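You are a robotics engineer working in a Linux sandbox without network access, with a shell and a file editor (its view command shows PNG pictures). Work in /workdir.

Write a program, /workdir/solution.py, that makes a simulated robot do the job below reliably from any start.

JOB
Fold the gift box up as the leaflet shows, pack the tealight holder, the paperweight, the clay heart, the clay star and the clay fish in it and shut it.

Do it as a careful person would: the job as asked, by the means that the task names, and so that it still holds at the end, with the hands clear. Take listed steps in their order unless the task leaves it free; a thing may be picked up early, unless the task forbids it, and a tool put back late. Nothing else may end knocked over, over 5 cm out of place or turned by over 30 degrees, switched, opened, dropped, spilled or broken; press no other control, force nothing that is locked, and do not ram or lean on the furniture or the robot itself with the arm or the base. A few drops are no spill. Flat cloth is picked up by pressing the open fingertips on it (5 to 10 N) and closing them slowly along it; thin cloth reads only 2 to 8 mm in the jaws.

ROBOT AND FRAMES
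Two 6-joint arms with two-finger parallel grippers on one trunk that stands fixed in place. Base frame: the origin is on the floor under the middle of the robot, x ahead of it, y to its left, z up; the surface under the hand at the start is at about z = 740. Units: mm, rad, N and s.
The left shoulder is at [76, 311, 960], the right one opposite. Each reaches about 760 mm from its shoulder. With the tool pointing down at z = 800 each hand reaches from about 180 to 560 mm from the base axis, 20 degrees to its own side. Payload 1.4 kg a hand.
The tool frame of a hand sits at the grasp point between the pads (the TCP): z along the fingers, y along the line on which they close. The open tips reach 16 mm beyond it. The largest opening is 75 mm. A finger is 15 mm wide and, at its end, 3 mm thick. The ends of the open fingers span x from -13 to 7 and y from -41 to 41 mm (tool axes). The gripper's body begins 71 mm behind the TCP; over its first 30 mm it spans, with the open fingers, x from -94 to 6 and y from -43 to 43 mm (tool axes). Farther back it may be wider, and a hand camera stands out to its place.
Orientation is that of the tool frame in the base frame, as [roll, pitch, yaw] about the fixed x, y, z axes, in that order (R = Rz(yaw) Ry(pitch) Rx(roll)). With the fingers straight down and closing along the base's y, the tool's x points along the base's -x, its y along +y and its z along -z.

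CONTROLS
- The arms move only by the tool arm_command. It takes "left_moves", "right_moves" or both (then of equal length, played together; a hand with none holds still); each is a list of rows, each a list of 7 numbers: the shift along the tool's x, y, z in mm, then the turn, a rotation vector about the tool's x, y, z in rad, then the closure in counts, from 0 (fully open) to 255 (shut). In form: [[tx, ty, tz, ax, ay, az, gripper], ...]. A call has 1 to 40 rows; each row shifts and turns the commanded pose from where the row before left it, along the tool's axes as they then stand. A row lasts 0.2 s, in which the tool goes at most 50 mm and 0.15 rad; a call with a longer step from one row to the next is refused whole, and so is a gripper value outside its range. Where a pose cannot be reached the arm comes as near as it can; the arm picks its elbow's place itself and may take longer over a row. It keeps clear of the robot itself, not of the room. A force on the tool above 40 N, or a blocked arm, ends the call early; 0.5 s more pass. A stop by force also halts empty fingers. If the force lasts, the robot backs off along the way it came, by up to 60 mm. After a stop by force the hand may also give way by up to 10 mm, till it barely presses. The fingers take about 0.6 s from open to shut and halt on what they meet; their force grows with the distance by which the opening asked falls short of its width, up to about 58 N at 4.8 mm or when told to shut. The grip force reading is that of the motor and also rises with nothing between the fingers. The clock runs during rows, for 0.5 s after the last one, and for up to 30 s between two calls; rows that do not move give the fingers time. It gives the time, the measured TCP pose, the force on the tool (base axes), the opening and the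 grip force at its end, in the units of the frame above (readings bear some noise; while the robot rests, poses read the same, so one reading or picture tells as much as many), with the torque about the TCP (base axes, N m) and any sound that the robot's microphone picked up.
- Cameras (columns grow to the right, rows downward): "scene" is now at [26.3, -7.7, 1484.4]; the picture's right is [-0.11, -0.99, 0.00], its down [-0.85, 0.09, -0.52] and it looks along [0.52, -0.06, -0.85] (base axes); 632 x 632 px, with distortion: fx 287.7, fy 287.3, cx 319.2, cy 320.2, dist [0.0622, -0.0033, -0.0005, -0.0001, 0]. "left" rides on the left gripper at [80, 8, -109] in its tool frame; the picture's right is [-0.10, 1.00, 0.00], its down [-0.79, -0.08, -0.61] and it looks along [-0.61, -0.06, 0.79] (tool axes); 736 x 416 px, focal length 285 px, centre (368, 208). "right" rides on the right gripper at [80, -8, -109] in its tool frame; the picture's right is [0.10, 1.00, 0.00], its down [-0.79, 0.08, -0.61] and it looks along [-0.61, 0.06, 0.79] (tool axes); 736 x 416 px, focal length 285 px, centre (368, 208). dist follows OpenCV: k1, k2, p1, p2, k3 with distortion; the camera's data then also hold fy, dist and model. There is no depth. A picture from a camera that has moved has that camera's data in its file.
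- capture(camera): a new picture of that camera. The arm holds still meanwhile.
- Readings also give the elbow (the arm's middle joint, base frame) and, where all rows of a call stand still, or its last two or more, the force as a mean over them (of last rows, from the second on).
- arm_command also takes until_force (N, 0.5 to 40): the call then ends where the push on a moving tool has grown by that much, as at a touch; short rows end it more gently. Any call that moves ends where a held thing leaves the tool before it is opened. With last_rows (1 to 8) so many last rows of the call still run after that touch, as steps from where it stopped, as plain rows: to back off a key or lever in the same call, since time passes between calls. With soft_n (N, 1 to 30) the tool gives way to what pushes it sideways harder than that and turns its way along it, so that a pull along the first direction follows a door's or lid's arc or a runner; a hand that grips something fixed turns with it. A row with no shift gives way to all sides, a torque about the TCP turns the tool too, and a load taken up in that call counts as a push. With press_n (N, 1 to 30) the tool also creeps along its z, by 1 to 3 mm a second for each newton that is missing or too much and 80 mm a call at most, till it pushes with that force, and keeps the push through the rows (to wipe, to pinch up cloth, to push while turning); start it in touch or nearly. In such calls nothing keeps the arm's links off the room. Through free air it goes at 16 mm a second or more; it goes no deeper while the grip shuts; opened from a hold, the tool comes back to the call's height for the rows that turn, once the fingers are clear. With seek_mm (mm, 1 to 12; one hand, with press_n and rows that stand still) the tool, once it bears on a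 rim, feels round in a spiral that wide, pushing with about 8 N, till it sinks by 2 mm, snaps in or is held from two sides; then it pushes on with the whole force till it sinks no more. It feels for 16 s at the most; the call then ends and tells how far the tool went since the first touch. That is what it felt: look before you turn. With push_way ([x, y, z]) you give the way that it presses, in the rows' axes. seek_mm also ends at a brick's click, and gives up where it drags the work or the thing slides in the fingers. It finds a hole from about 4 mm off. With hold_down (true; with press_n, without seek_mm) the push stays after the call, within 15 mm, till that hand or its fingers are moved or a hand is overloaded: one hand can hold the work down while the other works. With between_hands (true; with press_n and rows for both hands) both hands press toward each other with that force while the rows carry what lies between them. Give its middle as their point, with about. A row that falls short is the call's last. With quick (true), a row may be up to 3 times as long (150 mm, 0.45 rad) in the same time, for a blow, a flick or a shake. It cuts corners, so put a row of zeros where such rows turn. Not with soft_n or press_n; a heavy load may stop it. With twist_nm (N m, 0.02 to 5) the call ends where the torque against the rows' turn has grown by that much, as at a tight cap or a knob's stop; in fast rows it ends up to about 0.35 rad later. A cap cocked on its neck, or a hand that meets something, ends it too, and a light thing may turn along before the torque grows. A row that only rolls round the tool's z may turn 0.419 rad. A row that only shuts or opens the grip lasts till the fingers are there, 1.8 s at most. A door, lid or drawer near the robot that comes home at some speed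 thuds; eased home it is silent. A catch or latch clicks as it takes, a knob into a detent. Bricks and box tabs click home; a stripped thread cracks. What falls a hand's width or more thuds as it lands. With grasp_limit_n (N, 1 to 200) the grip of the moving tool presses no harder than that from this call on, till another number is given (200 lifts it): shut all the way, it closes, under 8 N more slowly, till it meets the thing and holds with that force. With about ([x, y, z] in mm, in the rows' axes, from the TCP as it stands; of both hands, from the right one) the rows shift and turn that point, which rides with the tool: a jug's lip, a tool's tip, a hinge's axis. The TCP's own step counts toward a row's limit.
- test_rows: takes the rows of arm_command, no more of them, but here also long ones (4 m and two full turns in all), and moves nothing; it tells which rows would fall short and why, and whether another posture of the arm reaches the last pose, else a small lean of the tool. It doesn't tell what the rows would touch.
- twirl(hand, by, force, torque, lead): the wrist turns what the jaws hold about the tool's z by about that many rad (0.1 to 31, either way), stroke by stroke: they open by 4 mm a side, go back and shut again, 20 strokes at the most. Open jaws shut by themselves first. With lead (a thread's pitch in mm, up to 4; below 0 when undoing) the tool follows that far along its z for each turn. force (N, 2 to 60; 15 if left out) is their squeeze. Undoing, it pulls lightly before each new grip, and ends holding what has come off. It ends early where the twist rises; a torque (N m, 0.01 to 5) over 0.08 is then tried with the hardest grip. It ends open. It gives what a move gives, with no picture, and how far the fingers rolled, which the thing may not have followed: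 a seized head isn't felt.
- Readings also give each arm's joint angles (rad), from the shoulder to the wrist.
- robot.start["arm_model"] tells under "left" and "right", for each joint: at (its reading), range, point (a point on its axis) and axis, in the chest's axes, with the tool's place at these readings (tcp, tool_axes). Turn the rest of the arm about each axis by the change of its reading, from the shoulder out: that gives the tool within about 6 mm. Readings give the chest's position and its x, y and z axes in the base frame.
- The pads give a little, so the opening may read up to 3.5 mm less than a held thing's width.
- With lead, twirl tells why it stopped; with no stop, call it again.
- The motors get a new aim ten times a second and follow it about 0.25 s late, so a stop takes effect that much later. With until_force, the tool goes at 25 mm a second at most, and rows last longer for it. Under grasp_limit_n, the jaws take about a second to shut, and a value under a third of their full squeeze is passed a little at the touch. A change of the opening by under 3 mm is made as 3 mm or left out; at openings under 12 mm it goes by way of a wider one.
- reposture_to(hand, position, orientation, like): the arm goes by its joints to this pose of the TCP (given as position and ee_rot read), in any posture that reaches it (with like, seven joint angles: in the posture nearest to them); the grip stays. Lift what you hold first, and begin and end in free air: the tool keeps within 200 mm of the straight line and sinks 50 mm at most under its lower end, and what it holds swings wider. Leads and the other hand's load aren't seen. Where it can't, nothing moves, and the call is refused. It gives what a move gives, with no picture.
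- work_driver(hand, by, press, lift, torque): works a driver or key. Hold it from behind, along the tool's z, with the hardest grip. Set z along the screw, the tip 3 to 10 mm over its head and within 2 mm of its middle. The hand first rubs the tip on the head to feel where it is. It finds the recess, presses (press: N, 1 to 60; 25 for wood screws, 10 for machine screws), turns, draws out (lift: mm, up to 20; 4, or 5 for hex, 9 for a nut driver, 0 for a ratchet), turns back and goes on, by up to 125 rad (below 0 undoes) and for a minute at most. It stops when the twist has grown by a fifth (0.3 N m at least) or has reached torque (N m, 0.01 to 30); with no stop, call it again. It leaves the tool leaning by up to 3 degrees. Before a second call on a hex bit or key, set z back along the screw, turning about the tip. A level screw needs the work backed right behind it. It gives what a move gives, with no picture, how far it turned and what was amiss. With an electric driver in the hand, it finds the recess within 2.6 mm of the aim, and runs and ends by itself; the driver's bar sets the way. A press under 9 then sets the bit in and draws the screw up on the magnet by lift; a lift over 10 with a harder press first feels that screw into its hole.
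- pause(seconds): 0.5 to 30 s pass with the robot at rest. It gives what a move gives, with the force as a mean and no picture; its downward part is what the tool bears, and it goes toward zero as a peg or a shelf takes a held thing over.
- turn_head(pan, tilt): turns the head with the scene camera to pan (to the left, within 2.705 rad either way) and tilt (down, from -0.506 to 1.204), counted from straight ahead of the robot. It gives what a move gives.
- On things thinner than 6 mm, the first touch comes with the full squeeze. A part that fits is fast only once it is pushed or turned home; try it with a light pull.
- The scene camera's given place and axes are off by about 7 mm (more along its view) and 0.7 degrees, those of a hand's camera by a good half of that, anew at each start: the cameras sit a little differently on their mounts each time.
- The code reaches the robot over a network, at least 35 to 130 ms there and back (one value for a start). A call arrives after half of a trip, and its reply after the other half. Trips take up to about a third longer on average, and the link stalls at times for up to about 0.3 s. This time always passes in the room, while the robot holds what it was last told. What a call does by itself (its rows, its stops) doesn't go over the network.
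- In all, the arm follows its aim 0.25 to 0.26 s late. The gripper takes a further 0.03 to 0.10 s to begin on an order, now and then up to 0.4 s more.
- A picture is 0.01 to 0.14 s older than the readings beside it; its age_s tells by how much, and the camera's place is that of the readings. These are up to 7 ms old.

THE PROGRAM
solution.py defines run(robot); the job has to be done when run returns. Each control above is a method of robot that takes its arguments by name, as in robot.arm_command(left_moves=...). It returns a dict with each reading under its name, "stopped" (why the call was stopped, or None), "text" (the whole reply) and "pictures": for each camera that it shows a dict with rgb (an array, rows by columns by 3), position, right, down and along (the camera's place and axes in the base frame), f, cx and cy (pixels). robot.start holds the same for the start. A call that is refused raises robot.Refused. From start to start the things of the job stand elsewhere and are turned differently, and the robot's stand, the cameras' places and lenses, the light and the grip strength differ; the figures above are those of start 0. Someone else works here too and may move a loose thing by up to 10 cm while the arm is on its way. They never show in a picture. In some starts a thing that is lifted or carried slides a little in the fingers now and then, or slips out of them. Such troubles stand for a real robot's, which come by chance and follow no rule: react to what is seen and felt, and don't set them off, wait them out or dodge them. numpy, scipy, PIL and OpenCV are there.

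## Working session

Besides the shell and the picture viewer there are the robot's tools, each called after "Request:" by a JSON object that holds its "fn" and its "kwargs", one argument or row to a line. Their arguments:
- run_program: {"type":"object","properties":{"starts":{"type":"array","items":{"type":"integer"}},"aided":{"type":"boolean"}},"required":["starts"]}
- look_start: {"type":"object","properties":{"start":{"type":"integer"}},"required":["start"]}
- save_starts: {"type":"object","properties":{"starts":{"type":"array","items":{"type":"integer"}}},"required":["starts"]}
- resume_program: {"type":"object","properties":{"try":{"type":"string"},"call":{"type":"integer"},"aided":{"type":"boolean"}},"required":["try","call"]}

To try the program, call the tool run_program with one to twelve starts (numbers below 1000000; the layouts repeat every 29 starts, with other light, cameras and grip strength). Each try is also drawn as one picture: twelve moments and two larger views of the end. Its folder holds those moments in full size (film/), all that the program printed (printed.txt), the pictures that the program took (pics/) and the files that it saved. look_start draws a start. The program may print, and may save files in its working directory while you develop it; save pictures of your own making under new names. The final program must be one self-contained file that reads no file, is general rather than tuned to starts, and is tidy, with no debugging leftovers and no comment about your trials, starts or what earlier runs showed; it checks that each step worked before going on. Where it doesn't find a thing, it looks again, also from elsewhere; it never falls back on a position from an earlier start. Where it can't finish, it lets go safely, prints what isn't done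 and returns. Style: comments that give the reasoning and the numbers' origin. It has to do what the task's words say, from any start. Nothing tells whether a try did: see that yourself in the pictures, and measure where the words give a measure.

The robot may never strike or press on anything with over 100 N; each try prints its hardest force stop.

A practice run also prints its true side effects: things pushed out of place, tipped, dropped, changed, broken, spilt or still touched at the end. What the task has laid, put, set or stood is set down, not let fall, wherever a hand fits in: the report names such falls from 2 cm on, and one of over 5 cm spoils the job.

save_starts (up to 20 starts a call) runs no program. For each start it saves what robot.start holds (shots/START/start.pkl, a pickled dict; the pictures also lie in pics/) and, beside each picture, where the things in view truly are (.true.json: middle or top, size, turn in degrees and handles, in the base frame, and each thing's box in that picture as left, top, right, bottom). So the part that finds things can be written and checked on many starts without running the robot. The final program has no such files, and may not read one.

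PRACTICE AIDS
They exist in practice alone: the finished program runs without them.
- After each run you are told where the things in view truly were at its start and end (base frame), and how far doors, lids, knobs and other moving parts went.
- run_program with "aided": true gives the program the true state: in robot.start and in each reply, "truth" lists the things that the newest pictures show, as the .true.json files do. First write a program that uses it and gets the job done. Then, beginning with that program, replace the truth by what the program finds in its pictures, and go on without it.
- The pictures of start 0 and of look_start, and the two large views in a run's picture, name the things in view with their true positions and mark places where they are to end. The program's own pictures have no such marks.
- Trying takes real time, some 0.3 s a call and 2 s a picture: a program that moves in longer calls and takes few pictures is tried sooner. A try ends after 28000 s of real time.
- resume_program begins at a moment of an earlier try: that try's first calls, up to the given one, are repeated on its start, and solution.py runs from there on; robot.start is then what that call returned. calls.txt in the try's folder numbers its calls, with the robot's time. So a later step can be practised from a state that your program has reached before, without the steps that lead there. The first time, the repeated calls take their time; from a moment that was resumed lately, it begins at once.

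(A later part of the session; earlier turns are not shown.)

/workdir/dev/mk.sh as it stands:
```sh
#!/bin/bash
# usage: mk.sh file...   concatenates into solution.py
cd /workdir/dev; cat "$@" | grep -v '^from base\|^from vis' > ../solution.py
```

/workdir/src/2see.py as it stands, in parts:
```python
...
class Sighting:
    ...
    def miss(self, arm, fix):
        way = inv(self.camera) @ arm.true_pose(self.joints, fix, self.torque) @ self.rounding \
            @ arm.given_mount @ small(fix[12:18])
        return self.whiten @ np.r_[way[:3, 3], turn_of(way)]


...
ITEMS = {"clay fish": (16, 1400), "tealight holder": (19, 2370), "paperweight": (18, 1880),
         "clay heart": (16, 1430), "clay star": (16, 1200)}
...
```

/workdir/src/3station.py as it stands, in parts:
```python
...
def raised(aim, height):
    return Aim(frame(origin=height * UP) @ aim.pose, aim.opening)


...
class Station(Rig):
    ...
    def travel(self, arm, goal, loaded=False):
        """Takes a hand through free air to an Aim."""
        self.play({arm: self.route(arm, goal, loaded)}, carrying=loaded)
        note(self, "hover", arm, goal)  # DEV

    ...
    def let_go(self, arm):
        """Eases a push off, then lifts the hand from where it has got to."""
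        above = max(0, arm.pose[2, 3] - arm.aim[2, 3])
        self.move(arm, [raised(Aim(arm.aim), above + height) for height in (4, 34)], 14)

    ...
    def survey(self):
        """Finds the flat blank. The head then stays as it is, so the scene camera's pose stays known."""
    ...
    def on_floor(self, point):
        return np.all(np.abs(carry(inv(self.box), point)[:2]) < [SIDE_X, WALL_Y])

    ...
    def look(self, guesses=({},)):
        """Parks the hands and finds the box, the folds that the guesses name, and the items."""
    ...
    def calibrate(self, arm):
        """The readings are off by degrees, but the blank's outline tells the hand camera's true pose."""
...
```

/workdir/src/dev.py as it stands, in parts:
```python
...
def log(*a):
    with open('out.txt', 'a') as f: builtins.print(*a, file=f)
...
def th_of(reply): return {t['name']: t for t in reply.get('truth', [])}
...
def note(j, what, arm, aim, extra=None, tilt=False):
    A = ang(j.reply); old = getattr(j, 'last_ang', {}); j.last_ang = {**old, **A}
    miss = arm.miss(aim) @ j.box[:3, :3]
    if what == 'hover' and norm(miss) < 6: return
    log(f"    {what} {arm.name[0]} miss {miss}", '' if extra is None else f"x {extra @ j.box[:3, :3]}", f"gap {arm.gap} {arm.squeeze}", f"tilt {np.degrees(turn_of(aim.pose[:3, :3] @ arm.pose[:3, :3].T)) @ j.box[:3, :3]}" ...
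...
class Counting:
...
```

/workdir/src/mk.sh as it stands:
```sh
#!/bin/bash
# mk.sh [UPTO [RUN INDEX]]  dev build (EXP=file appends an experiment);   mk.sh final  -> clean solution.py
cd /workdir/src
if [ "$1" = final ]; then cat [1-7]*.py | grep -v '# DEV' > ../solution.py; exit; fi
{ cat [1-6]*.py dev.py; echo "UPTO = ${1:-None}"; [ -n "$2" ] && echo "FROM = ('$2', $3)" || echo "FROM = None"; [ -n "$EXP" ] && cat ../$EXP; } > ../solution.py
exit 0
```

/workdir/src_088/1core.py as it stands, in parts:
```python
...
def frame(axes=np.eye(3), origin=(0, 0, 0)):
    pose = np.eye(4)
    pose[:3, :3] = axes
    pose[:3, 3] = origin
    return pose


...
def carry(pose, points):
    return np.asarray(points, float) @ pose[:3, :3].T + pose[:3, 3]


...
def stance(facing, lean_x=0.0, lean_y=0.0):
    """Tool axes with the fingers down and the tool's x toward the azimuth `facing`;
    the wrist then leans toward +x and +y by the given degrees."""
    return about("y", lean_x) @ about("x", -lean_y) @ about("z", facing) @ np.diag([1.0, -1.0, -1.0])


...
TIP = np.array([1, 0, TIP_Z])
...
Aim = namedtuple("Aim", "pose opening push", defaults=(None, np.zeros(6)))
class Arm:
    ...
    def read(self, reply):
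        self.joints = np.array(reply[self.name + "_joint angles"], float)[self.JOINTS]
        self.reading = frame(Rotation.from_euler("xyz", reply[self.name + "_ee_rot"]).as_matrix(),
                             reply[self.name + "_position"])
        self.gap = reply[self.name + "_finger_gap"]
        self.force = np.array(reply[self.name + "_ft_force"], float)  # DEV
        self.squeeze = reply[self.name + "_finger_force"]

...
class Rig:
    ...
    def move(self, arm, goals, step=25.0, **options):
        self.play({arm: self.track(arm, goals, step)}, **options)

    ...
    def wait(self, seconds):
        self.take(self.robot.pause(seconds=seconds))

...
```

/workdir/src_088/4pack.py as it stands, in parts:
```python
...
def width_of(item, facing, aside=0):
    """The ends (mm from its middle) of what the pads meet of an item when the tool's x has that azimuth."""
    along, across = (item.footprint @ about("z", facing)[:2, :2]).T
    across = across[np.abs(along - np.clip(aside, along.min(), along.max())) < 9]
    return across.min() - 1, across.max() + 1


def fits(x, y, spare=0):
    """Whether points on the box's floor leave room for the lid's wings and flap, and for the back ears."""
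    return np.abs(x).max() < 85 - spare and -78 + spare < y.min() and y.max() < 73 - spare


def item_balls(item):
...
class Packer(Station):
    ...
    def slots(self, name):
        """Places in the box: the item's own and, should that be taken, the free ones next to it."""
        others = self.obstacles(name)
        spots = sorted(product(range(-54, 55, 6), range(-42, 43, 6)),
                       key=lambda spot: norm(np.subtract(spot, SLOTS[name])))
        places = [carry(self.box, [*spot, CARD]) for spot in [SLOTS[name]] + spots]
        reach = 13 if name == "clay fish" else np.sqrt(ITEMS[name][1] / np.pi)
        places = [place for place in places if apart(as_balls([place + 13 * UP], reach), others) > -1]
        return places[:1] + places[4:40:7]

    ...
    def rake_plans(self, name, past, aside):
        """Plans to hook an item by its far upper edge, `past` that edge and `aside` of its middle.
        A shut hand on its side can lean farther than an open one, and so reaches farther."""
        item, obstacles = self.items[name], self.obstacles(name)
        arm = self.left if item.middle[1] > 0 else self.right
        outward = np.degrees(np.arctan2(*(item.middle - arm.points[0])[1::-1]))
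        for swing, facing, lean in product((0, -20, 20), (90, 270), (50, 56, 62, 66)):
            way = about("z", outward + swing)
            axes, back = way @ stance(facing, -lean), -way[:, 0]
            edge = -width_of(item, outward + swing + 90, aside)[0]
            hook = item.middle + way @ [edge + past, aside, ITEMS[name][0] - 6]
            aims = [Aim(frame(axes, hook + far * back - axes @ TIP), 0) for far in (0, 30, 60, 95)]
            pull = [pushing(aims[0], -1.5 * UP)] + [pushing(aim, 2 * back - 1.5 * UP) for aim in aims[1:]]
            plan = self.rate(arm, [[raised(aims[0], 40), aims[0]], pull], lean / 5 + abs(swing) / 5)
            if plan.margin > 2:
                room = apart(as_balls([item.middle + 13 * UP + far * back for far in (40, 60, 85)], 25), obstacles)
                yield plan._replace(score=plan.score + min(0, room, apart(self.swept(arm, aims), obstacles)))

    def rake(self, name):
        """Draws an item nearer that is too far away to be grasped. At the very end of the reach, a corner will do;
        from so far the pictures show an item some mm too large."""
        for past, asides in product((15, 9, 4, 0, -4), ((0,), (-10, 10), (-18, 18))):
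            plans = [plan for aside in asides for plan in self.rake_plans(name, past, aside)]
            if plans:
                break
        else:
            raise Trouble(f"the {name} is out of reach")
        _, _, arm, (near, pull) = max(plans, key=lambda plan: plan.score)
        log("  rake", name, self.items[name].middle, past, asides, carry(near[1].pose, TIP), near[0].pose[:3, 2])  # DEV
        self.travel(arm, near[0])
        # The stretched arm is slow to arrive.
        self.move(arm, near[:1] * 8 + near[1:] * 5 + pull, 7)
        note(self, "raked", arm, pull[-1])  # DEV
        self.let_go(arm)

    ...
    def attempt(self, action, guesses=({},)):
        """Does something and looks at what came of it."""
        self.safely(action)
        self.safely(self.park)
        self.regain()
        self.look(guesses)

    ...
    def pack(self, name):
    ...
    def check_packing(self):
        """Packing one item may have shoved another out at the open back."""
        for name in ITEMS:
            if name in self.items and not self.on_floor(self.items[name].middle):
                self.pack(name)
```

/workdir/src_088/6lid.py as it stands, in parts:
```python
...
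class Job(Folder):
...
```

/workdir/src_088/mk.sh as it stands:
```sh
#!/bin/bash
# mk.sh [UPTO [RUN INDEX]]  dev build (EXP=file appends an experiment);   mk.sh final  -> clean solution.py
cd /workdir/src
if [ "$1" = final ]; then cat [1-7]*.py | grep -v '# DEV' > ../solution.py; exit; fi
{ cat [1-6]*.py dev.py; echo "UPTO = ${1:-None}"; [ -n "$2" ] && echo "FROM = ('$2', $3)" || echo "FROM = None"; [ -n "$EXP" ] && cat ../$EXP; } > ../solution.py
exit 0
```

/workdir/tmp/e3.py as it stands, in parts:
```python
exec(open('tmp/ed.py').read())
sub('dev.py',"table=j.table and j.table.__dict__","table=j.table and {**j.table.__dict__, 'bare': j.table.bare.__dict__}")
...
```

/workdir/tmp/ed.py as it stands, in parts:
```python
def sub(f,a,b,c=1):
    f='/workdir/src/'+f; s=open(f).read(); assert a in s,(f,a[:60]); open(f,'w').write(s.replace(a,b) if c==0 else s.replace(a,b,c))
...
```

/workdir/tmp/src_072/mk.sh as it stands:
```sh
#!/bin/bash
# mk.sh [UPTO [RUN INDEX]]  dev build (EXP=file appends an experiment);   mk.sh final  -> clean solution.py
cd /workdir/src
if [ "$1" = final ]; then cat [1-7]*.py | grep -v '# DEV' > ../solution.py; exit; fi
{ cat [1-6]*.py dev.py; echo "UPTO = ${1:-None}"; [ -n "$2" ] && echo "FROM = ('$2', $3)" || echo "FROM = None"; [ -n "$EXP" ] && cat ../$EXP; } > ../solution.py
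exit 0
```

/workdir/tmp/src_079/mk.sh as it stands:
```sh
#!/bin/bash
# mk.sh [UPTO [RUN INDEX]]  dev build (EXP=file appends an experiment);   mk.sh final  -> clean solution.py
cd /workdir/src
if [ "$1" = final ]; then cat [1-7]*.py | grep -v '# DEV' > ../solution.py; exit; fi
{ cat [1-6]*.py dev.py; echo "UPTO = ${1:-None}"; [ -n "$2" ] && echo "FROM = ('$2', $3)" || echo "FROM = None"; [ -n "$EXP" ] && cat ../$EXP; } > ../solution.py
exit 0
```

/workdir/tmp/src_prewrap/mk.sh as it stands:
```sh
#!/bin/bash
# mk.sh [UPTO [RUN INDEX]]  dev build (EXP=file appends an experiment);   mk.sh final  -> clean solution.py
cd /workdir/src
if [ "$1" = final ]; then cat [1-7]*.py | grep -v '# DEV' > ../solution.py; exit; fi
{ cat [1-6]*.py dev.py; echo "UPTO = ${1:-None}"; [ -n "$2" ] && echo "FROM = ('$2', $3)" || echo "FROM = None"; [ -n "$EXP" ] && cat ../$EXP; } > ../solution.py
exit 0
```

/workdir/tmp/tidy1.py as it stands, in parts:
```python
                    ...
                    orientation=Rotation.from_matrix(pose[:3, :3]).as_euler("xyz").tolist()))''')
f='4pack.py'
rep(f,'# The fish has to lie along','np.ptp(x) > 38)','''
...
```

```bash
cd /workdir; cat > dev/x6.py <<'E'
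def run(robot):
    j = Job(Counting(robot)); j.survey(); j.calibrate(j.left); j.look(); arm = j.left
    name = max(j.items, key=lambda n: j.items[n].middle[0]); np.set_printoptions(precision=2)
    def tell(what, aim): log(what, f"{j.reply['time']:.1f}", arm.miss(aim).round(), arm.joints.round(2), arm.aim_joints[1:4].round(2), th_of(j.reply).get(name, {}).get('centre'), arm.force)
    for past, asides in ((9, (-10, 10)), (4, (-10, 10)), (0, (-10, 10))):
        plans = [p for a in asides for p in j.rake_plans(name, past, a)]
        if plans: break
    _, _, arm, (near, pull) = max(plans, key=lambda p: p.score)
    log('rake', name, past, j.items[name].middle, carry(near[1].pose, TIP))
    # in the air first
    air = [raised(a, 0)._replace(pose=frame(origin=[-8, 0, 35]) @ a.pose) for a in pull]
    j.travel(arm, near[0]); j.move(arm, air[0], 7); j.wait(2); tell('air', air[0])
    j.move(arm, air[1], 7); tell('air', air[1])
    for _ in range(4): j.wait(.5); tell('air', air[1])
    j.move(arm, near[:1] * 8, 7); tell('hover', near[0])
    j.move(arm, near[1:] * 5, 7); tell('down', near[1])
    j.move(arm, pull[:2], 2); tell('pull', pull[1])
    for _ in range(2): j.wait(.5); tell('wait', pull[1])
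    j.move(arm, pull[2:], 4); tell('pull', pull[3])
    j.wait(2); tell('wait', pull[3])
    j.let_go(arm)
E
EXP=dev/x6.py src/mk.sh
```

```text
(no output)
```

Request:
{"fn": "run_program", "kwargs": {
  "starts": [392,363],
  "aided": true
}}

```text
start 392: the program ran to its end; ended at 123 s after 52 calls; force stops 0; side effects: none; picture: runs/090_start392/film.png
truly, at the start (base frame, mm): gift box middle [484.0, 75.0, 741.0], turned 172.0 degrees; tealight holder middle [413.0, -497.0, 749.0], turned 97.0 degrees; gift box inside top [484.0, 74.0, 743.0], turned 172.0 degrees; paperweight middle [643.0, -338.0, 749.0], turned -160.0 degrees; clay heart middle [421.0, 387.0, 748.0], turned 126.0 degrees; clay star middle [701.0, 327.0, 748.0], turned 129.0 degrees; clay fish middle [768.0, 234.0, 748.0], turned -109.0 degrees; gift box lid flap middle [438.0, -243.0, 741.0], turned to 0.0 degrees (shut 90.0, open 0.0); gift box right front ear middle [379.0, 204.0, 741.0], turned to -0.0 degrees (shut 90.0, open 0.0); gift box right lid wing middle [342.0, -129.0, 741.0], turned to 0.0 degrees (shut 90.0, open 0.0); gift box lid middle [453.0, -142.0, 741.0], turned to 0.0 degrees (shut 90.0, open 0.0); gift box inner wall middle [508.0, 243.0, 741.0], turned to -0.0 degrees (shut 90.0, open 0.0)
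truly, at the end (base frame, mm): gift box middle [455.0, 87.0, 742.0], turned 179.0 degrees; tealight holder middle [413.0, -497.0, 749.0], turned 97.0 degrees; gift box inside top [455.0, 85.0, 743.0], turned 179.0 degrees; paperweight middle [643.0, -338.0, 749.0], turned -160.0 degrees; clay heart middle [421.0, 387.0, 748.0], turned 126.0 degrees; clay fish middle [767.0, 234.0, 748.0], turned -109.0 degrees; gift box left front ear middle [579.0, 197.0, 742.0], turned to 0.0 degrees (shut 90.0, open 0.0); gift box left side middle [577.0, 85.0, 742.0], turned to 0.0 degrees (shut 90.0, open 0.0); gift box inner wall middle [458.0, 256.0, 742.0], turned to -0.0 degrees (shut 90.0, open 0.0); gift box wall top middle [457.0, 228.0, 742.0], turned to -0.0 degrees (shut 90.0, open 0.0); gift box front wall middle [457.0, 199.0, 742.0], turned to 0.0 degrees (shut 90.0, open 0.0); gift box left back ear middle [574.0, -27.0, 742.0], turned to 0.0 degrees (shut 90.0, open 0.0); leaflet middle [776.0, -73.0, 873.0], turned -86.0 degrees; gift box right front ear middle [335.0, 202.0, 742.0], turned to 0.0 degrees (shut 90.0, open 0.0); gift box lid flap middle [449.0, -235.0, 741.0], turned to 0.0 degrees (shut 90.0, open 0.0); gift box back wall middle [452.0, -25.0, 742.0], turned to -0.0 degrees (shut 90.0, open 0.0)
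truly, parts that move: gift box lid flap turns from 90 (shut) to 0 (open) degrees: 0 at the start, 0 to 0 on the way, 0 at the end; gift box right front ear turns from 90 (shut) to 0 (open) degrees: -0 at the start, -0 to -0 on the way, 0 at the end; gift box right lid wing turns from 90 (shut) to 0 (open) degrees: 0 at the start, 0 to 0 on the way, 0 at the end; gift box lid turns from 90 (shut) to 0 (open) degrees: 0 at the start, 0 to 0 on the way, 0 at the end; gift box inner wall turns from 90 (shut) to 0 (open) degrees: -0 at the start, -0 to -0 on the way, -0 at the end; gift box wall top turns from 90 (shut) to 0 (open) degrees: -0 at the start, -0 to -0 on the way, -0 at the end; gift box front wall turns from 90 (shut) to 0 (open) degrees: -0 at the start, -0 to -0 on the way, 0 at the end; gift box right back ear turns from 90 (shut) to 0 (open) degrees: 0 at the start, 0 to 0 on the way, 0 at the end

start 363: the program ran to its end; ended at 121 s after 52 calls; force stops 0; side effects: none; picture: runs/090_start363/film.png
truly, at the start (base frame, mm): gift box middle [484.0, 76.0, 741.0], turned 172.0 degrees; tealight holder middle [413.0, -497.0, 749.0], turned 97.0 degrees; gift box inside top [484.0, 74.0, 743.0], turned 172.0 degrees; paperweight middle [643.0, -338.0, 749.0], turned -160.0 degrees; clay heart middle [421.0, 387.0, 748.0], turned 126.0 degrees; clay star middle [701.0, 327.0, 748.0], turned 129.0 degrees; clay fish middle [768.0, 234.0, 748.0], turned -109.0 degrees; gift box lid flap middle [438.0, -243.0, 741.0], turned to 0.0 degrees (shut 90.0, open 0.0); gift box right lid wing middle [342.0, -129.0, 741.0], turned to 0.0 degrees (shut 90.0, open 0.0); gift box lid middle [453.0, -141.0, 741.0], turned to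 0.0 degrees (shut 90.0, open 0.0); gift box right front ear middle [379.0, 204.0, 741.0], turned to -0.0 degrees (shut 90.0, open 0.0); gift box inner wall middle [508.0, 243.0, 741.0], turned to -0.0 degrees (shut 90.0, open 0.0)
truly, at the end (base frame, mm): gift box middle [484.0, 76.0, 741.0], turned 172.0 degrees; tealight holder middle [413.0, -497.0, 749.0], turned 97.0 degrees; gift box inside top [484.0, 74.0, 743.0], turned 172.0 degrees; paperweight middle [643.0, -338.0, 749.0], turned -160.0 degrees; clay heart middle [421.0, 387.0, 748.0], turned 126.0 degrees; gift box left front ear middle [621.0, 170.0, 741.0], turned to -0.0 degrees (shut 90.0, open 0.0); gift box inner wall middle [508.0, 243.0, 741.0], turned to -0.0 degrees (shut 90.0, open 0.0); gift box wall top middle [504.0, 215.0, 741.0], turned to -0.0 degrees (shut 90.0, open 0.0); gift box front wall middle [500.0, 187.0, 741.0], turned to -0.0 degrees (shut 90.0, open 0.0); gift box left side middle [605.0, 58.0, 741.0], turned to 0.0 degrees (shut 90.0, open 0.0); gift box right front ear middle [379.0, 204.0, 741.0], turned to -0.0 degrees (shut 90.0, open 0.0); gift box left back ear middle [589.0, -52.0, 741.0], turned to 0.0 degrees (shut 90.0, open 0.0); leaflet middle [776.0, -73.0, 873.0], turned -86.0 degrees; gift box lid flap middle [438.0, -243.0, 741.0], turned to 0.0 degrees (shut 90.0, open 0.0); gift box right side middle [363.0, 93.0, 741.0], turned to 0.0 degrees (shut 90.0, open 0.0); gift box back wall middle [468.0, -35.0, 741.0], turned to -0.0 degrees (shut 90.0, open 0.0)
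truly, parts that move: gift box lid flap turns from 90 (shut) to 0 (open) degrees: 0 at the start, 0 to 0 on the way, 0 at the end; gift box right lid wing turns from 90 (shut) to 0 (open) degrees: 0 at the start, 0 to 0 on the way, 0 at the end; gift box lid turns from 90 (shut) to 0 (open) degrees: 0 at the start, 0 to 0 on the way, 0 at the end; gift box right front ear turns from 90 (shut) to 0 (open) degrees: -0 at the start, -0 to -0 on the way, -0 at the end; gift box inner wall turns from 90 (shut) to 0 (open) degrees: -0 at the start, -0 to -0 on the way, -0 at the end; gift box wall top turns from 90 (shut) to 0 (open) degrees: -0 at the start, -0 to -0 on the way, -0 at the end; gift box front wall turns from 90 (shut) to 0 (open) degrees: -0 at the start, -0 to -0 on the way, -0 at the end; gift box right back ear turns from 90 (shut) to 0 (open) degrees: 0 at the start, 0 to 0 on the way, 0 at the end
```

```bash
cd /workdir; for d in runs/090*; do echo $d; grep -v '^left\|^\[' $d/out.txt | cut -c1-170; done
```

```text
runs/090_start363
 look 80 box [480.6  75.7] -8.2 err [0. 0.] -0.2 fit 0.000 
rake clay fish 4 [765.32 234.2  740.  ] [781.69 215.39 750.  ]
air 94.9 [ 2. -2.  2.] [ 0.09  1.44  0.82 -0.15  1.25 -1.7 ] [ 1.44  0.8  -0.13] [768.0, 234.0, 748.0] [-7.8  0.7  1. ]
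air 96.5 [2. 0. 6.] [ 0.07  1.31  1.1  -0.29  1.24 -1.7 ] [ 1.3   1.1  -0.29] [768.0, 234.0, 748.0] [ 5.2 -0.2 -3.4]
air 97.6 [ 2. -0.  7.] [ 0.07  1.31  1.1  -0.29  1.24 -1.7 ] [ 1.3   1.1  -0.29] [768.0, 234.0, 748.0] [-0.6  0.8 -0.7]
air 98.7 [ 2. -0.  7.] [ 0.07  1.31  1.1  -0.29  1.24 -1.7 ] [ 1.3   1.1  -0.29] [768.0, 234.0, 748.0] [-0.3 -0.1 -1.5]
air 99.7 [ 2. -0.  7.] [ 0.07  1.31  1.1  -0.29  1.24 -1.7 ] [ 1.3   1.1  -0.29] [768.0, 234.0, 748.0] [ 0.8 -0.8 -0.7]
air 100.8 [2. 0. 7.] [ 0.07  1.31  1.1  -0.29  1.24 -1.7 ] [ 1.3   1.1  -0.29] [768.0, 234.0, 748.0] [-0.2 -1.1 -0.5]
hover 104.0 [1. 2. 7.] [ 0.09  1.5   0.66 -0.04  1.25 -1.7 ] [ 1.48  0.69 -0.06] [768.0, 234.0, 748.0] [ 8.1 -0.5 -2.8]
down 106.6 [-1.  3.  2.] [ 0.09  1.66  0.5  -0.06  1.25 -1.7 ] [ 1.62  0.56 -0.07] [768.0, 234.0, 748.0] [-0.1  0.6  0.9]
pull 111.2 [-2.  5. -4.] [ 0.08  1.44  0.96 -0.3   1.23 -1.7 ] [ 1.44  0.96 -0.29] [760.0, 239.0, 748.0] [-9.9 -0.2  5.6]
wait 112.3 [-2.  3. -5.] [ 0.07  1.44  0.95 -0.29  1.23 -1.7 ] [ 1.44  0.96 -0.29] [761.0, 241.0, 748.0] [-0.9  0.   3.5]
wait 113.3 [-2.  3. -5.] [ 0.07  1.44  0.95 -0.29  1.23 -1.7 ] [ 1.44  0.96 -0.29] [761.0, 241.0, 748.0] [-1.9 -0.8  2.6]
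pull 117.3 [-4. -2. -6.] [ 0.02  1.24  1.44 -0.58  1.2  -1.72] [ 1.24  1.45 -0.56] [711.0, 272.0, 748.0] [3.1 0.3 1.5]
wait 119.9 [-4. -2. -5.] [ 0.02  1.24  1.44 -0.58  1.2  -1.72] [ 1.24  1.45 -0.56] [711.0, 272.0, 748.0] [ 2.5 -0.7  1.8]
runs/090_start392
 look 81 box [476.4  71.9] -8.0 err [0. 0.] 0.0 fit 0.000 
rake clay fish 9 [760.01 231.49 740.  ] [779.68 210.98 750.  ]
    hover l miss [-4.42 -2.88 -6.14]  gap 0.0 38.7    
air 96.2 [ -4.  -2. -16.] [ 0.09  1.44  0.76 -0.11  1.24 -1.69] [ 1.46  0.76 -0.11] [768.0, 234.0, 748.0] [-11.7   1.4   3. ]
air 97.8 [ 5.  1. 11.] [ 0.08  1.32  1.09 -0.27  1.23 -1.7 ] [ 1.31  1.08 -0.28] [768.0, 234.0, 748.0] [ 3.2 -0.6 -2.1]
air 98.9 [ 4.  0. 11.] [ 0.08  1.32  1.09 -0.27  1.23 -1.7 ] [ 1.31  1.08 -0.28] [768.0, 234.0, 748.0] [-4.9 -0.7 -0.6]
air 100.0 [ 4.  1. 10.] [ 0.08  1.32  1.09 -0.27  1.23 -1.7 ] [ 1.31  1.08 -0.28] [768.0, 234.0, 748.0] [-3.6  0.  -0.1]
air 101.1 [ 4.  1. 10.] [ 0.08  1.32  1.09 -0.27  1.23 -1.7 ] [ 1.31  1.08 -0.28] [768.0, 234.0, 748.0] [-4.3  0.2  0.4]
air 102.2 [ 4.  1. 10.] [ 0.08  1.32  1.09 -0.27  1.23 -1.7 ] [ 1.31  1.08 -0.28] [768.0, 234.0, 748.0] [-3.5 -0.2 -0.8]
hover 105.4 [ 3. -3. 15.] [ 0.09  1.54  0.61 -0.    1.24 -1.7 ] [ 1.51  0.63 -0.03] [768.0, 234.0, 748.0] [11.2 -0.7 -3.5]
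down 108.1 [ 5. -2. 19.] [ 0.09  1.71  0.43  0.01  1.24 -1.7 ] [ 1.66  0.47 -0.02] [768.0, 234.0, 748.0] [ 9.  -1.1 -5.9]
  lead left 84 [-1.8   0.86 -1.5 ] [-10.5  -0.8   9.8]
pull 112.5 [-15.   5. -47.] [ 0.08  1.42  0.92 -0.34  1.23 -1.66] [ 1.46  0.93 -0.27] [767.0, 234.0, 748.0] [-10.5  -0.8   9.8]
wait 113.7 [4. 2. 1.] [ 0.08  1.44  0.95 -0.25  1.23 -1.7 ] [ 1.46  0.93 -0.27] [767.0, 234.0, 748.0] [-13.1  -0.2   6.2]
wait 114.8 [ 7.  1. 11.] [ 0.08  1.45  0.95 -0.23  1.23 -1.7 ] [ 1.46  0.93 -0.27] [767.0, 234.0, 748.0] [-11.6  -0.4   5.5]
pull 118.8 [ 1. -5.  9.] [ 0.02  1.26  1.42 -0.52  1.19 -1.71] [ 1.24  1.43 -0.54] [767.0, 234.0, 748.0] [ 1.7 -1.1  0.6]
wait 121.4 [ 2. -4.  9.] [ 0.02  1.25  1.42 -0.52  1.19 -1.71] [ 1.24  1.43 -0.54] [767.0, 234.0, 748.0] [ 1.8 -1.1  0.7]
```

```bash
cd /workdir; cat > tmp/e4.py <<'E'
exec(open('tmp/ed.py').read())
sub('4pack.py','''            axes, back = way @ stance(facing, -lean), -way[:, 0]
            edge = -width_of(item, outward + swing + 90, aside)[0]
''','''            back, edge = -way[:, 0], -width_of(item, outward + swing + 90, aside)[0]
''')
sub('4pack.py','''            aims = [Aim(frame(axes, hook + far * back - axes @ TIP), 0) for far in (0, 30, 60, 95)]
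''','''            # The hand rears up as it pulls; its body would otherwise rub on the table and make it hop.
            aims = [Aim(frame(way @ stance(facing, reared - lean), hook + far * back) @ frame(origin=-TIP), 0)
                    for far, reared in ((0, 0), (30, 9), (60, 16), (95, 22))]
''')
sub('4pack.py','''        self.move(arm, near[:1] * 8 + near[1:] * 5 + pull, 7)
''','''        self.move(arm, near[:1] * 8 + near[1:] * 5, 7)
        note(self, "hooked", arm, near[1])  # DEV
        self.move(arm, pull, 5)
''')
sub('4pack.py','''def fits(x, y, spare=0):
    """Whether points on the box's floor leave room for the lid's wings and flap, and for the back ears."""
    return np.abs(x).max() < 85 - spare and -78 + spare < y.min() and y.max() < 73 - spare
''','''def fits(x, y, spare=0):
    """Whether points on the box's floor leave room for the lid's wings and for the back ears; and for the flap,
    which comes down at y = 75, though the pictures show the star's tips up to 7 mm short."""
    return np.abs(x).max() < 85 - spare and -78 + spare < y.min() and y.max() < 67 - spare
''')
sub('4pack.py','range(-42, 43, 6)),','range(-42, 37, 6)),')
sub('4pack.py','''        """Packing one item may have shoved another out at the open back."""
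        for name in ITEMS:
            if name in self.items and not self.on_floor(self.items[name].middle):
                self.pack(name)''','''        """Packing one item may have shoved another against a wall, or out at the open back."""
        for name in ITEMS:
            if name in self.items:
                self.pack(name)''')
E
python tmp/e4.py
cat > dev/x6.py <<'E'
def run(robot):
    j = Job(Counting(robot)); j.survey(); j.calibrate(j.left); j.look(); arm = j.left
    name = max(j.items, key=lambda n: j.items[n].middle[0])
    for _ in range(2):
        j.attempt(lambda: j.rake(name)); log(j.items[name].middle)
E
EXP=dev/x6.py src/mk.sh
```

```text
(no output)
```

Request:
{"fn": "run_program", "kwargs": {
  "starts": [392,363,305,334,44,73],
  "aided": true
}}

```text
start 392: the program ran to its end; ended at 140 s after 51 calls; force stops 1, the hardest at 40 N; side effects: none; picture: runs/091_start392/film.png
truly, at the start (base frame, mm): gift box middle [484.0, 75.0, 741.0], turned 172.0 degrees; tealight holder middle [413.0, -497.0, 749.0], turned 97.0 degrees; gift box inside top [484.0, 74.0, 743.0], turned 172.0 degrees; paperweight middle [643.0, -338.0, 749.0], turned -160.0 degrees; clay heart middle [421.0, 387.0, 748.0], turned 126.0 degrees; clay star middle [701.0, 327.0, 748.0], turned 129.0 degrees; clay fish middle [768.0, 234.0, 748.0], turned -109.0 degrees; gift box lid flap middle [438.0, -243.0, 741.0], turned to 0.0 degrees (shut 90.0, open 0.0); gift box right front ear middle [379.0, 204.0, 741.0], turned to -0.0 degrees (shut 90.0, open 0.0); gift box right lid wing middle [342.0, -129.0, 741.0], turned to 0.0 degrees (shut 90.0, open 0.0); gift box lid middle [453.0, -142.0, 741.0], turned to 0.0 degrees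 (shut 90.0, open 0.0); gift box inner wall middle [508.0, 243.0, 741.0], turned to -0.0 degrees (shut 90.0, open 0.0)
truly, at the end (base frame, mm): gift box middle [484.0, 75.0, 741.0], turned 172.0 degrees; tealight holder middle [413.0, -497.0, 749.0], turned 97.0 degrees; gift box inside top [484.0, 74.0, 743.0], turned 172.0 degrees; paperweight middle [643.0, -338.0, 749.0], turned -160.0 degrees; clay heart middle [421.0, 387.0, 748.0], turned 126.0 degrees; clay star middle [701.0, 327.0, 748.0], turned 129.0 degrees; clay fish middle [728.0, 254.0, 748.0], turned -115.0 degrees; gift box lid flap middle [438.0, -243.0, 741.0], turned to 0.0 degrees (shut 90.0, open 0.0); gift box right front ear middle [379.0, 204.0, 741.0], turned to -0.0 degrees (shut 90.0, open 0.0); gift box inner wall middle [508.0, 243.0, 741.0], turned to -0.0 degrees (shut 90.0, open 0.0); gift box wall top middle [504.0, 215.0, 741.0], turned to -0.0 degrees (shut 90.0, open 0.0); gift box right lid wing middle [342.0, -129.0, 741.0], turned to 0.0 degrees (shut 90.0, open 0.0); gift box front wall middle [500.0, 187.0, 741.0], turned to -0.0 degrees (shut 90.0, open 0.0); gift box lid middle [453.0, -142.0, 741.0], turned to 0.0 degrees (shut 90.0, open 0.0)
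truly, parts that move: gift box lid flap turns from 90 (shut) to 0 (open) degrees: 0 at the start, 0 to 0 on the way, 0 at the end; gift box right front ear turns from 90 (shut) to 0 (open) degrees: -0 at the start, -0 to -0 on the way, -0 at the end; gift box right lid wing turns from 90 (shut) to 0 (open) degrees: 0 at the start, 0 to 0 on the way, 0 at the end; gift box lid turns from 90 (shut) to 0 (open) degrees: 0 at the start, 0 to 0 on the way, 0 at the end; gift box inner wall turns from 90 (shut) to 0 (open) degrees: -0 at the start, -0 to -0 on the way, -0 at the end; gift box wall top turns from 90 (shut) to 0 (open) degrees: -0 at the start, -0 to -0 on the way, -0 at the end; gift box front wall turns from 90 (shut) to 0 (open) degrees: -0 at the start, -0 to -0 on the way, -0 at the end; gift box right back ear turns from 90 (shut) to 0 (open) degrees: 0 at the start, 0 to 0 on the way, 0 at the end

start 363: the program ran to its end; ended at 131 s after 48 calls; force stops 0; side effects: none; picture: runs/091_start363/film.png
truly, at the start (base frame, mm): gift box middle [484.0, 76.0, 741.0], turned 172.0 degrees; tealight holder middle [413.0, -497.0, 749.0], turned 97.0 degrees; gift box inside top [484.0, 74.0, 743.0], turned 172.0 degrees; paperweight middle [643.0, -338.0, 749.0], turned -160.0 degrees; clay heart middle [421.0, 387.0, 748.0], turned 126.0 degrees; clay star middle [701.0, 327.0, 748.0], turned 129.0 degrees; clay fish middle [768.0, 234.0, 748.0], turned -109.0 degrees; gift box lid flap middle [438.0, -243.0, 741.0], turned to 0.0 degrees (shut 90.0, open 0.0); gift box right lid wing middle [342.0, -129.0, 741.0], turned to 0.0 degrees (shut 90.0, open 0.0); gift box lid middle [453.0, -141.0, 741.0], turned to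 0.0 degrees (shut 90.0, open 0.0); gift box right front ear middle [379.0, 204.0, 741.0], turned to -0.0 degrees (shut 90.0, open 0.0); gift box inner wall middle [508.0, 243.0, 741.0], turned to -0.0 degrees (shut 90.0, open 0.0)
truly, at the end (base frame, mm): gift box middle [482.0, 76.0, 741.0], turned 172.0 degrees; tealight holder middle [413.0, -497.0, 749.0], turned 97.0 degrees; gift box inside top [482.0, 74.0, 743.0], turned 172.0 degrees; paperweight middle [643.0, -338.0, 749.0], turned -160.0 degrees; clay heart middle [421.0, 387.0, 748.0], turned 126.0 degrees; clay star middle [701.0, 327.0, 748.0], turned 129.0 degrees; clay fish middle [623.0, 271.0, 748.0], turned -116.0 degrees; gift box lid flap middle [439.0, -243.0, 741.0], turned to 0.0 degrees (shut 90.0, open 0.0); gift box right front ear middle [376.0, 203.0, 741.0], turned to -0.0 degrees (shut 90.0, open 0.0); gift box inner wall middle [504.0, 244.0, 741.0], turned to 0.0 degrees (shut 90.0, open 0.0); gift box wall top middle [501.0, 216.0, 741.0], turned to 0.0 degrees (shut 90.0, open 0.0); gift box front wall middle [497.0, 187.0, 741.0], turned to -0.0 degrees (shut 90.0, open 0.0); gift box right lid wing middle [341.0, -130.0, 741.0], turned to 0.0 degrees (shut 90.0, open 0.0); gift box lid middle [453.0, -142.0, 741.0], turned to -0.0 degrees (shut 90.0, open 0.0)
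truly, parts that move: gift box lid flap turns from 90 (shut) to 0 (open) degrees: 0 at the start, 0 to 0 on the way, 0 at the end; gift box right lid wing turns from 90 (shut) to 0 (open) degrees: 0 at the start, 0 to 0 on the way, 0 at the end; gift box lid turns from 90 (shut) to 0 (open) degrees: 0 at the start, 0 to 0 on the way, -0 at the end; gift box right front ear turns from 90 (shut) to 0 (open) degrees: -0 at the start, -0 to -0 on the way, -0 at the end; gift box inner wall turns from 90 (shut) to 0 (open) degrees: -0 at the start, -0 to -0 on the way, 0 at the end; gift box wall top turns from 90 (shut) to 0 (open) degrees: -0 at the start, -0 to -0 on the way, 0 at the end; gift box front wall turns from 90 (shut) to 0 (open) degrees: -0 at the start, -0 to -0 on the way, -0 at the end; gift box right back ear turns from 90 (shut) to 0 (open) degrees: 0 at the start, 0 to 0 on the way, 0 at the end

start 305: the program ran to its end; ended at 133 s after 50 calls; force stops 0; side effects: none; picture: runs/091_start305/film.png
truly, at the start (base frame, mm): gift box middle [484.0, 75.0, 741.0], turned 172.0 degrees; tealight holder middle [413.0, -497.0, 749.0], turned 97.0 degrees; gift box inside top [484.0, 74.0, 743.0], turned 172.0 degrees; paperweight middle [643.0, -338.0, 749.0], turned -160.0 degrees; clay heart middle [421.0, 387.0, 748.0], turned 126.0 degrees; clay star middle [701.0, 327.0, 748.0], turned 129.0 degrees; clay fish middle [768.0, 234.0, 748.0], turned -109.0 degrees; gift box lid flap middle [438.0, -243.0, 741.0], turned to 0.0 degrees (shut 90.0, open 0.0); gift box right front ear middle [379.0, 204.0, 741.0], turned to -0.0 degrees (shut 90.0, open 0.0); gift box right lid wing middle [342.0, -129.0, 741.0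], turned to 0.0 degrees (shut 90.0, open 0.0); gift box lid middle [453.0, -142.0, 741.0], turned to 0.0 degrees (shut 90.0, open 0.0); gift box inner wall middle [508.0, 243.0, 741.0], turned to -0.0 degrees (shut 90.0, open 0.0)
truly, at the end (base frame, mm): gift box middle [484.0, 75.0, 741.0], turned 172.0 degrees; tealight holder middle [413.0, -497.0, 749.0], turned 97.0 degrees; gift box inside top [484.0, 74.0, 743.0], turned 172.0 degrees; paperweight middle [643.0, -338.0, 749.0], turned -160.0 degrees; clay heart middle [421.0, 387.0, 748.0], turned 126.0 degrees; clay star middle [701.0, 327.0, 748.0], turned 129.0 degrees; clay fish middle [643.0, 290.0, 748.0], turned -110.0 degrees; gift box lid flap middle [438.0, -243.0, 741.0], turned to 0.0 degrees (shut 90.0, open 0.0); gift box right front ear middle [379.0, 204.0, 741.0], turned to -0.0 degrees (shut 90.0, open 0.0); gift box inner wall middle [508.0, 243.0, 741.0], turned to -0.0 degrees (shut 90.0, open 0.0); gift box wall top middle [504.0, 215.0, 741.0], turned to -0.0 degrees (shut 90.0, open 0.0); gift box right lid wing middle [342.0, -129.0, 741.0], turned to 0.0 degrees (shut 90.0, open 0.0); gift box front wall middle [500.0, 187.0, 741.0], turned to -0.0 degrees (shut 90.0, open 0.0); gift box lid middle [453.0, -142.0, 741.0], turned to 0.0 degrees (shut 90.0, open 0.0)
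truly, parts that move: gift box lid flap turns from 90 (shut) to 0 (open) degrees: 0 at the start, 0 to 0 on the way, 0 at the end; gift box right front ear turns from 90 (shut) to 0 (open) degrees: -0 at the start, -0 to -0 on the way, -0 at the end; gift box right lid wing turns from 90 (shut) to 0 (open) degrees: 0 at the start, 0 to 0 on the way, 0 at the end; gift box lid turns from 90 (shut) to 0 (open) degrees: 0 at the start, 0 to 0 on the way, 0 at the end; gift box inner wall turns from 90 (shut) to 0 (open) degrees: -0 at the start, -0 to -0 on the way, -0 at the end; gift box wall top turns from 90 (shut) to 0 (open) degrees: -0 at the start, -0 to -0 on the way, -0 at the end; gift box front wall turns from 90 (shut) to 0 (open) degrees: -0 at the start, -0 to -0 on the way, -0 at the end; gift box right back ear turns from 90 (shut) to 0 (open) degrees: 0 at the start, 0 to 0 on the way, 0 at the end

start 334: the program ran to its end; ended at 132 s after 50 calls; force stops 0; side effects: none; picture: runs/091_start334/film.png
truly, at the start (base frame, mm): gift box middle [484.0, 75.0, 741.0], turned 172.0 degrees; tealight holder middle [413.0, -497.0, 749.0], turned 97.0 degrees; gift box inside top [484.0, 74.0, 743.0], turned 172.0 degrees; paperweight middle [643.0, -338.0, 749.0], turned -160.0 degrees; clay heart middle [421.0, 387.0, 748.0], turned 126.0 degrees; clay fish middle [768.0, 234.0, 748.0], turned -109.0 degrees; gift box right front ear middle [379.0, 204.0, 741.0], turned to -0.0 degrees (shut 90.0, open 0.0); gift box right side middle [363.0, 93.0, 741.0], turned to 0.0 degrees (shut 90.0, open 0.0); gift box front wall middle [500.0, 187.0, 741.0], turned to -0.0 degrees (shut 90.0, open 0.0); gift box wall top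 middle [504.0, 215.0, 741.0], turned to -0.0 degrees (shut 90.0, open 0.0); gift box inner wall middle [508.0, 243.0, 741.0], turned to -0.0 degrees (shut 90.0, open 0.0); gift box right back ear middle [347.0, -18.0, 741.0], turned to 0.0 degrees (shut 90.0, open 0.0); gift box back wall middle [468.0, -36.0, 741.0], turned to -0.0 degrees (shut 90.0, open 0.0); gift box lid flap middle [438.0, -243.0, 741.0], turned to 0.0 degrees (shut 90.0, open 0.0); gift box left front ear middle [621.0, 169.0, 741.0], turned to -0.0 degrees (shut 90.0, open 0.0); gift box left side middle [605.0, 58.0, 741.0], turned to 0.0 degrees (shut 90.0, open 0.0)
truly, at the end (base frame, mm): gift box middle [484.0, 75.0, 741.0], turned 172.0 degrees; tealight holder middle [413.0, -497.0, 749.0], turned 97.0 degrees; gift box inside top [484.0, 74.0, 743.0], turned 172.0 degrees; paperweight middle [643.0, -338.0, 749.0], turned -160.0 degrees; clay heart middle [421.0, 387.0, 748.0], turned 126.0 degrees; clay star middle [701.0, 328.0, 748.0], turned 127.0 degrees; clay fish middle [661.0, 284.0, 748.0], turned -112.0 degrees; gift box lid flap middle [438.0, -243.0, 741.0], turned to 0.0 degrees (shut 90.0, open 0.0); gift box right front ear middle [379.0, 204.0, 741.0], turned to -0.0 degrees (shut 90.0, open 0.0); gift box inner wall middle [508.0, 243.0, 741.0], turned to -0.0 degrees (shut 90.0, open 0.0); gift box wall top middle [504.0, 215.0, 741.0], turned to -0.0 degrees (shut 90.0, open 0.0); gift box right lid wing middle [342.0, -129.0, 741.0], turned to 0.0 degrees (shut 90.0, open 0.0); gift box front wall middle [500.0, 187.0, 741.0], turned to -0.0 degrees (shut 90.0, open 0.0); gift box lid middle [453.0, -142.0, 741.0], turned to 0.0 degrees (shut 90.0, open 0.0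)
truly, parts that move: gift box right front ear turns from 90 (shut) to 0 (open) degrees: -0 at the start, -0 to -0 on the way, -0 at the end; gift box right side turns from 90 (shut) to 0 (open) degrees: 0 at the start, 0 to 0 on the way, 0 at the end; gift box front wall turns from 90 (shut) to 0 (open) degrees: -0 at the start, -0 to -0 on the way, -0 at the end; gift box wall top turns from 90 (shut) to 0 (open) degrees: -0 at the start, -0 to -0 on the way, -0 at the end; gift box inner wall turns from 90 (shut) to 0 (open) degrees: -0 at the start, -0 to -0 on the way, -0 at the end; gift box right back ear turns from 90 (shut) to 0 (open) degrees: 0 at the start, 0 to 0 on the way, 0 at the end; gift box back wall turns from 90 (shut) to 0 (open) degrees: -0 at the start, -0 to -0 on the way, -0 at the end; gift box lid flap turns from 90 (shut) to 0 (open) degrees: 0 at the start, 0 to 0 on the way, 0 at the end

start 44: the program ran to its end; ended at 121 s after 49 calls; force stops 0; side effects: none; picture: runs/091_start44/film.png
truly, at the start (base frame, mm): gift box middle [484.0, 75.0, 741.0], turned 172.0 degrees; tealight holder middle [413.0, -497.0, 749.0], turned 97.0 degrees; gift box inside top [484.0, 74.0, 743.0], turned 172.0 degrees; paperweight middle [643.0, -338.0, 749.0], turned -160.0 degrees; clay heart middle [421.0, 387.0, 748.0], turned 126.0 degrees; clay star middle [701.0, 327.0, 748.0], turned 129.0 degrees; clay fish middle [768.0, 234.0, 748.0], turned -109.0 degrees; gift box right front ear middle [379.0, 204.0, 741.0], turned to -0.0 degrees (shut 90.0, open 0.0); gift box right side middle [363.0, 93.0, 741.0], turned to 0.0 degrees (shut 90.0, open 0.0); gift box front wall middle [500.0, 187.0, 741.0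], turned to -0.0 degrees (shut 90.0, open 0.0); gift box wall top middle [504.0, 215.0, 741.0], turned to -0.0 degrees (shut 90.0, open 0.0); gift box inner wall middle [508.0, 243.0, 741.0], turned to -0.0 degrees (shut 90.0, open 0.0); gift box right back ear middle [347.0, -18.0, 741.0], turned to 0.0 degrees (shut 90.0, open 0.0); gift box lid flap middle [438.0, -243.0, 741.0], turned to 0.0 degrees (shut 90.0, open 0.0); gift box back wall middle [468.0, -36.0, 741.0], turned to -0.0 degrees (shut 90.0, open 0.0); gift box left front ear middle [621.0, 169.0, 741.0], turned to -0.0 degrees (shut 90.0, open 0.0)
truly, at the end (base frame, mm): gift box middle [483.0, 75.0, 741.0], turned 172.0 degrees; tealight holder middle [413.0, -497.0, 749.0], turned 97.0 degrees; gift box inside top [483.0, 74.0, 743.0], turned 172.0 degrees; paperweight middle [643.0, -338.0, 749.0], turned -160.0 degrees; clay heart middle [421.0, 387.0, 748.0], turned 126.0 degrees; clay star middle [701.0, 327.0, 748.0], turned 129.0 degrees; clay fish middle [626.0, 266.0, 748.0], turned -117.0 degrees; gift box lid flap middle [439.0, -243.0, 741.0], turned to 0.0 degrees (shut 90.0, open 0.0); gift box right front ear middle [378.0, 204.0, 741.0], turned to 0.0 degrees (shut 90.0, open 0.0); gift box inner wall middle [507.0, 243.0, 741.0], turned to 0.0 degrees (shut 90.0, open 0.0); gift box wall top middle [503.0, 215.0, 741.0], turned to 0.0 degrees (shut 90.0, open 0.0); gift box front wall middle [499.0, 187.0, 741.0], turned to -0.0 degrees (shut 90.0, open 0.0); gift box right lid wing middle [342.0, -129.0, 741.0], turned to 0.0 degrees (shut 90.0, open 0.0); gift box lid middle [453.0, -142.0, 741.0], turned to -0.0 degrees (shut 90.0, open 0.0)
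truly, parts that move: gift box right front ear turns from 90 (shut) to 0 (open) degrees: -0 at the start, -0 to -0 on the way, 0 at the end; gift box right side turns from 90 (shut) to 0 (open) degrees: 0 at the start, 0 to 0 on the way, -0 at the end; gift box front wall turns from 90 (shut) to 0 (open) degrees: -0 at the start, -0 to -0 on the way, -0 at the end; gift box wall top turns from 90 (shut) to 0 (open) degrees: -0 at the start, -0 to -0 on the way, 0 at the end; gift box inner wall turns from 90 (shut) to 0 (open) degrees: -0 at the start, -0 to -0 on the way, 0 at the end; gift box right back ear turns from 90 (shut) to 0 (open) degrees: 0 at the start, 0 to 0 on the way, 0 at the end; gift box lid flap turns from 90 (shut) to 0 (open) degrees: 0 at the start, 0 to 0 on the way, 0 at the end; gift box back wall turns from 90 (shut) to 0 (open) degrees: -0 at the start, -0 to -0 on the way, 0 at the end

start 73: the program ran to its end; ended at 137 s after 49 calls; force stops 0; side effects: none; picture: runs/091_start73/film.png
truly, at the start (base frame, mm): gift box middle [484.0, 75.0, 741.0], turned 172.0 degrees; tealight holder middle [413.0, -497.0, 749.0], turned 97.0 degrees; gift box inside top [484.0, 74.0, 743.0], turned 172.0 degrees; paperweight middle [643.0, -338.0, 749.0], turned -160.0 degrees; clay heart middle [421.0, 387.0, 748.0], turned 126.0 degrees; clay star middle [701.0, 327.0, 748.0], turned 129.0 degrees; clay fish middle [768.0, 234.0, 748.0], turned -109.0 degrees; gift box lid flap middle [438.0, -243.0, 741.0], turned to 0.0 degrees (shut 90.0, open 0.0); gift box right front ear middle [379.0, 204.0, 741.0], turned to -0.0 degrees (shut 90.0, open 0.0); gift box right lid wing middle [342.0, -129.0, 741.0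], turned to 0.0 degrees (shut 90.0, open 0.0); gift box inner wall middle [508.0, 243.0, 741.0], turned to -0.0 degrees (shut 90.0, open 0.0); gift box wall top middle [504.0, 215.0, 741.0], turned to -0.0 degrees (shut 90.0, open 0.0); gift box lid middle [453.0, -142.0, 741.0], turned to 0.0 degrees (shut 90.0, open 0.0)
truly, at the end (base frame, mm): gift box middle [484.0, 75.0, 741.0], turned 172.0 degrees; tealight holder middle [413.0, -497.0, 749.0], turned 97.0 degrees; gift box inside top [484.0, 74.0, 743.0], turned 172.0 degrees; paperweight middle [643.0, -338.0, 749.0], turned -160.0 degrees; clay heart middle [421.0, 387.0, 748.0], turned 126.0 degrees; clay star middle [701.0, 327.0, 748.0], turned 129.0 degrees; clay fish middle [716.0, 258.0, 748.0], turned -113.0 degrees; gift box lid flap middle [438.0, -243.0, 741.0], turned to 0.0 degrees (shut 90.0, open 0.0); gift box right front ear middle [379.0, 204.0, 741.0], turned to -0.0 degrees (shut 90.0, open 0.0); gift box inner wall middle [508.0, 243.0, 741.0], turned to -0.0 degrees (shut 90.0, open 0.0); gift box wall top middle [504.0, 215.0, 741.0], turned to -0.0 degrees (shut 90.0, open 0.0); gift box right lid wing middle [342.0, -129.0, 741.0], turned to 0.0 degrees (shut 90.0, open 0.0); gift box front wall middle [500.0, 187.0, 741.0], turned to -0.0 degrees (shut 90.0, open 0.0); gift box lid middle [453.0, -142.0, 741.0], turned to 0.0 degrees (shut 90.0, open 0.0)
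truly, parts that move: gift box lid flap turns from 90 (shut) to 0 (open) degrees: 0 at the start, 0 to 0 on the way, 0 at the end; gift box right front ear turns from 90 (shut) to 0 (open) degrees: -0 at the start, -0 to -0 on the way, -0 at the end; gift box right lid wing turns from 90 (shut) to 0 (open) degrees: 0 at the start, 0 to 0 on the way, 0 at the end; gift box inner wall turns from 90 (shut) to 0 (open) degrees: -0 at the start, -0 to -0 on the way, -0 at the end; gift box wall top turns from 90 (shut) to 0 (open) degrees: -0 at the start, -0 to -0 on the way, -0 at the end; gift box lid turns from 90 (shut) to 0 (open) degrees: 0 at the start, 0 to 0 on the way, 0 at the end; gift box front wall turns from 90 (shut) to 0 (open) degrees: -0 at the start, -0 to -0 on the way, -0 at the end; gift box right back ear turns from 90 (shut) to 0 (open) degrees: 0 at the start, 0 to 0 on the way, 0 at the end
```

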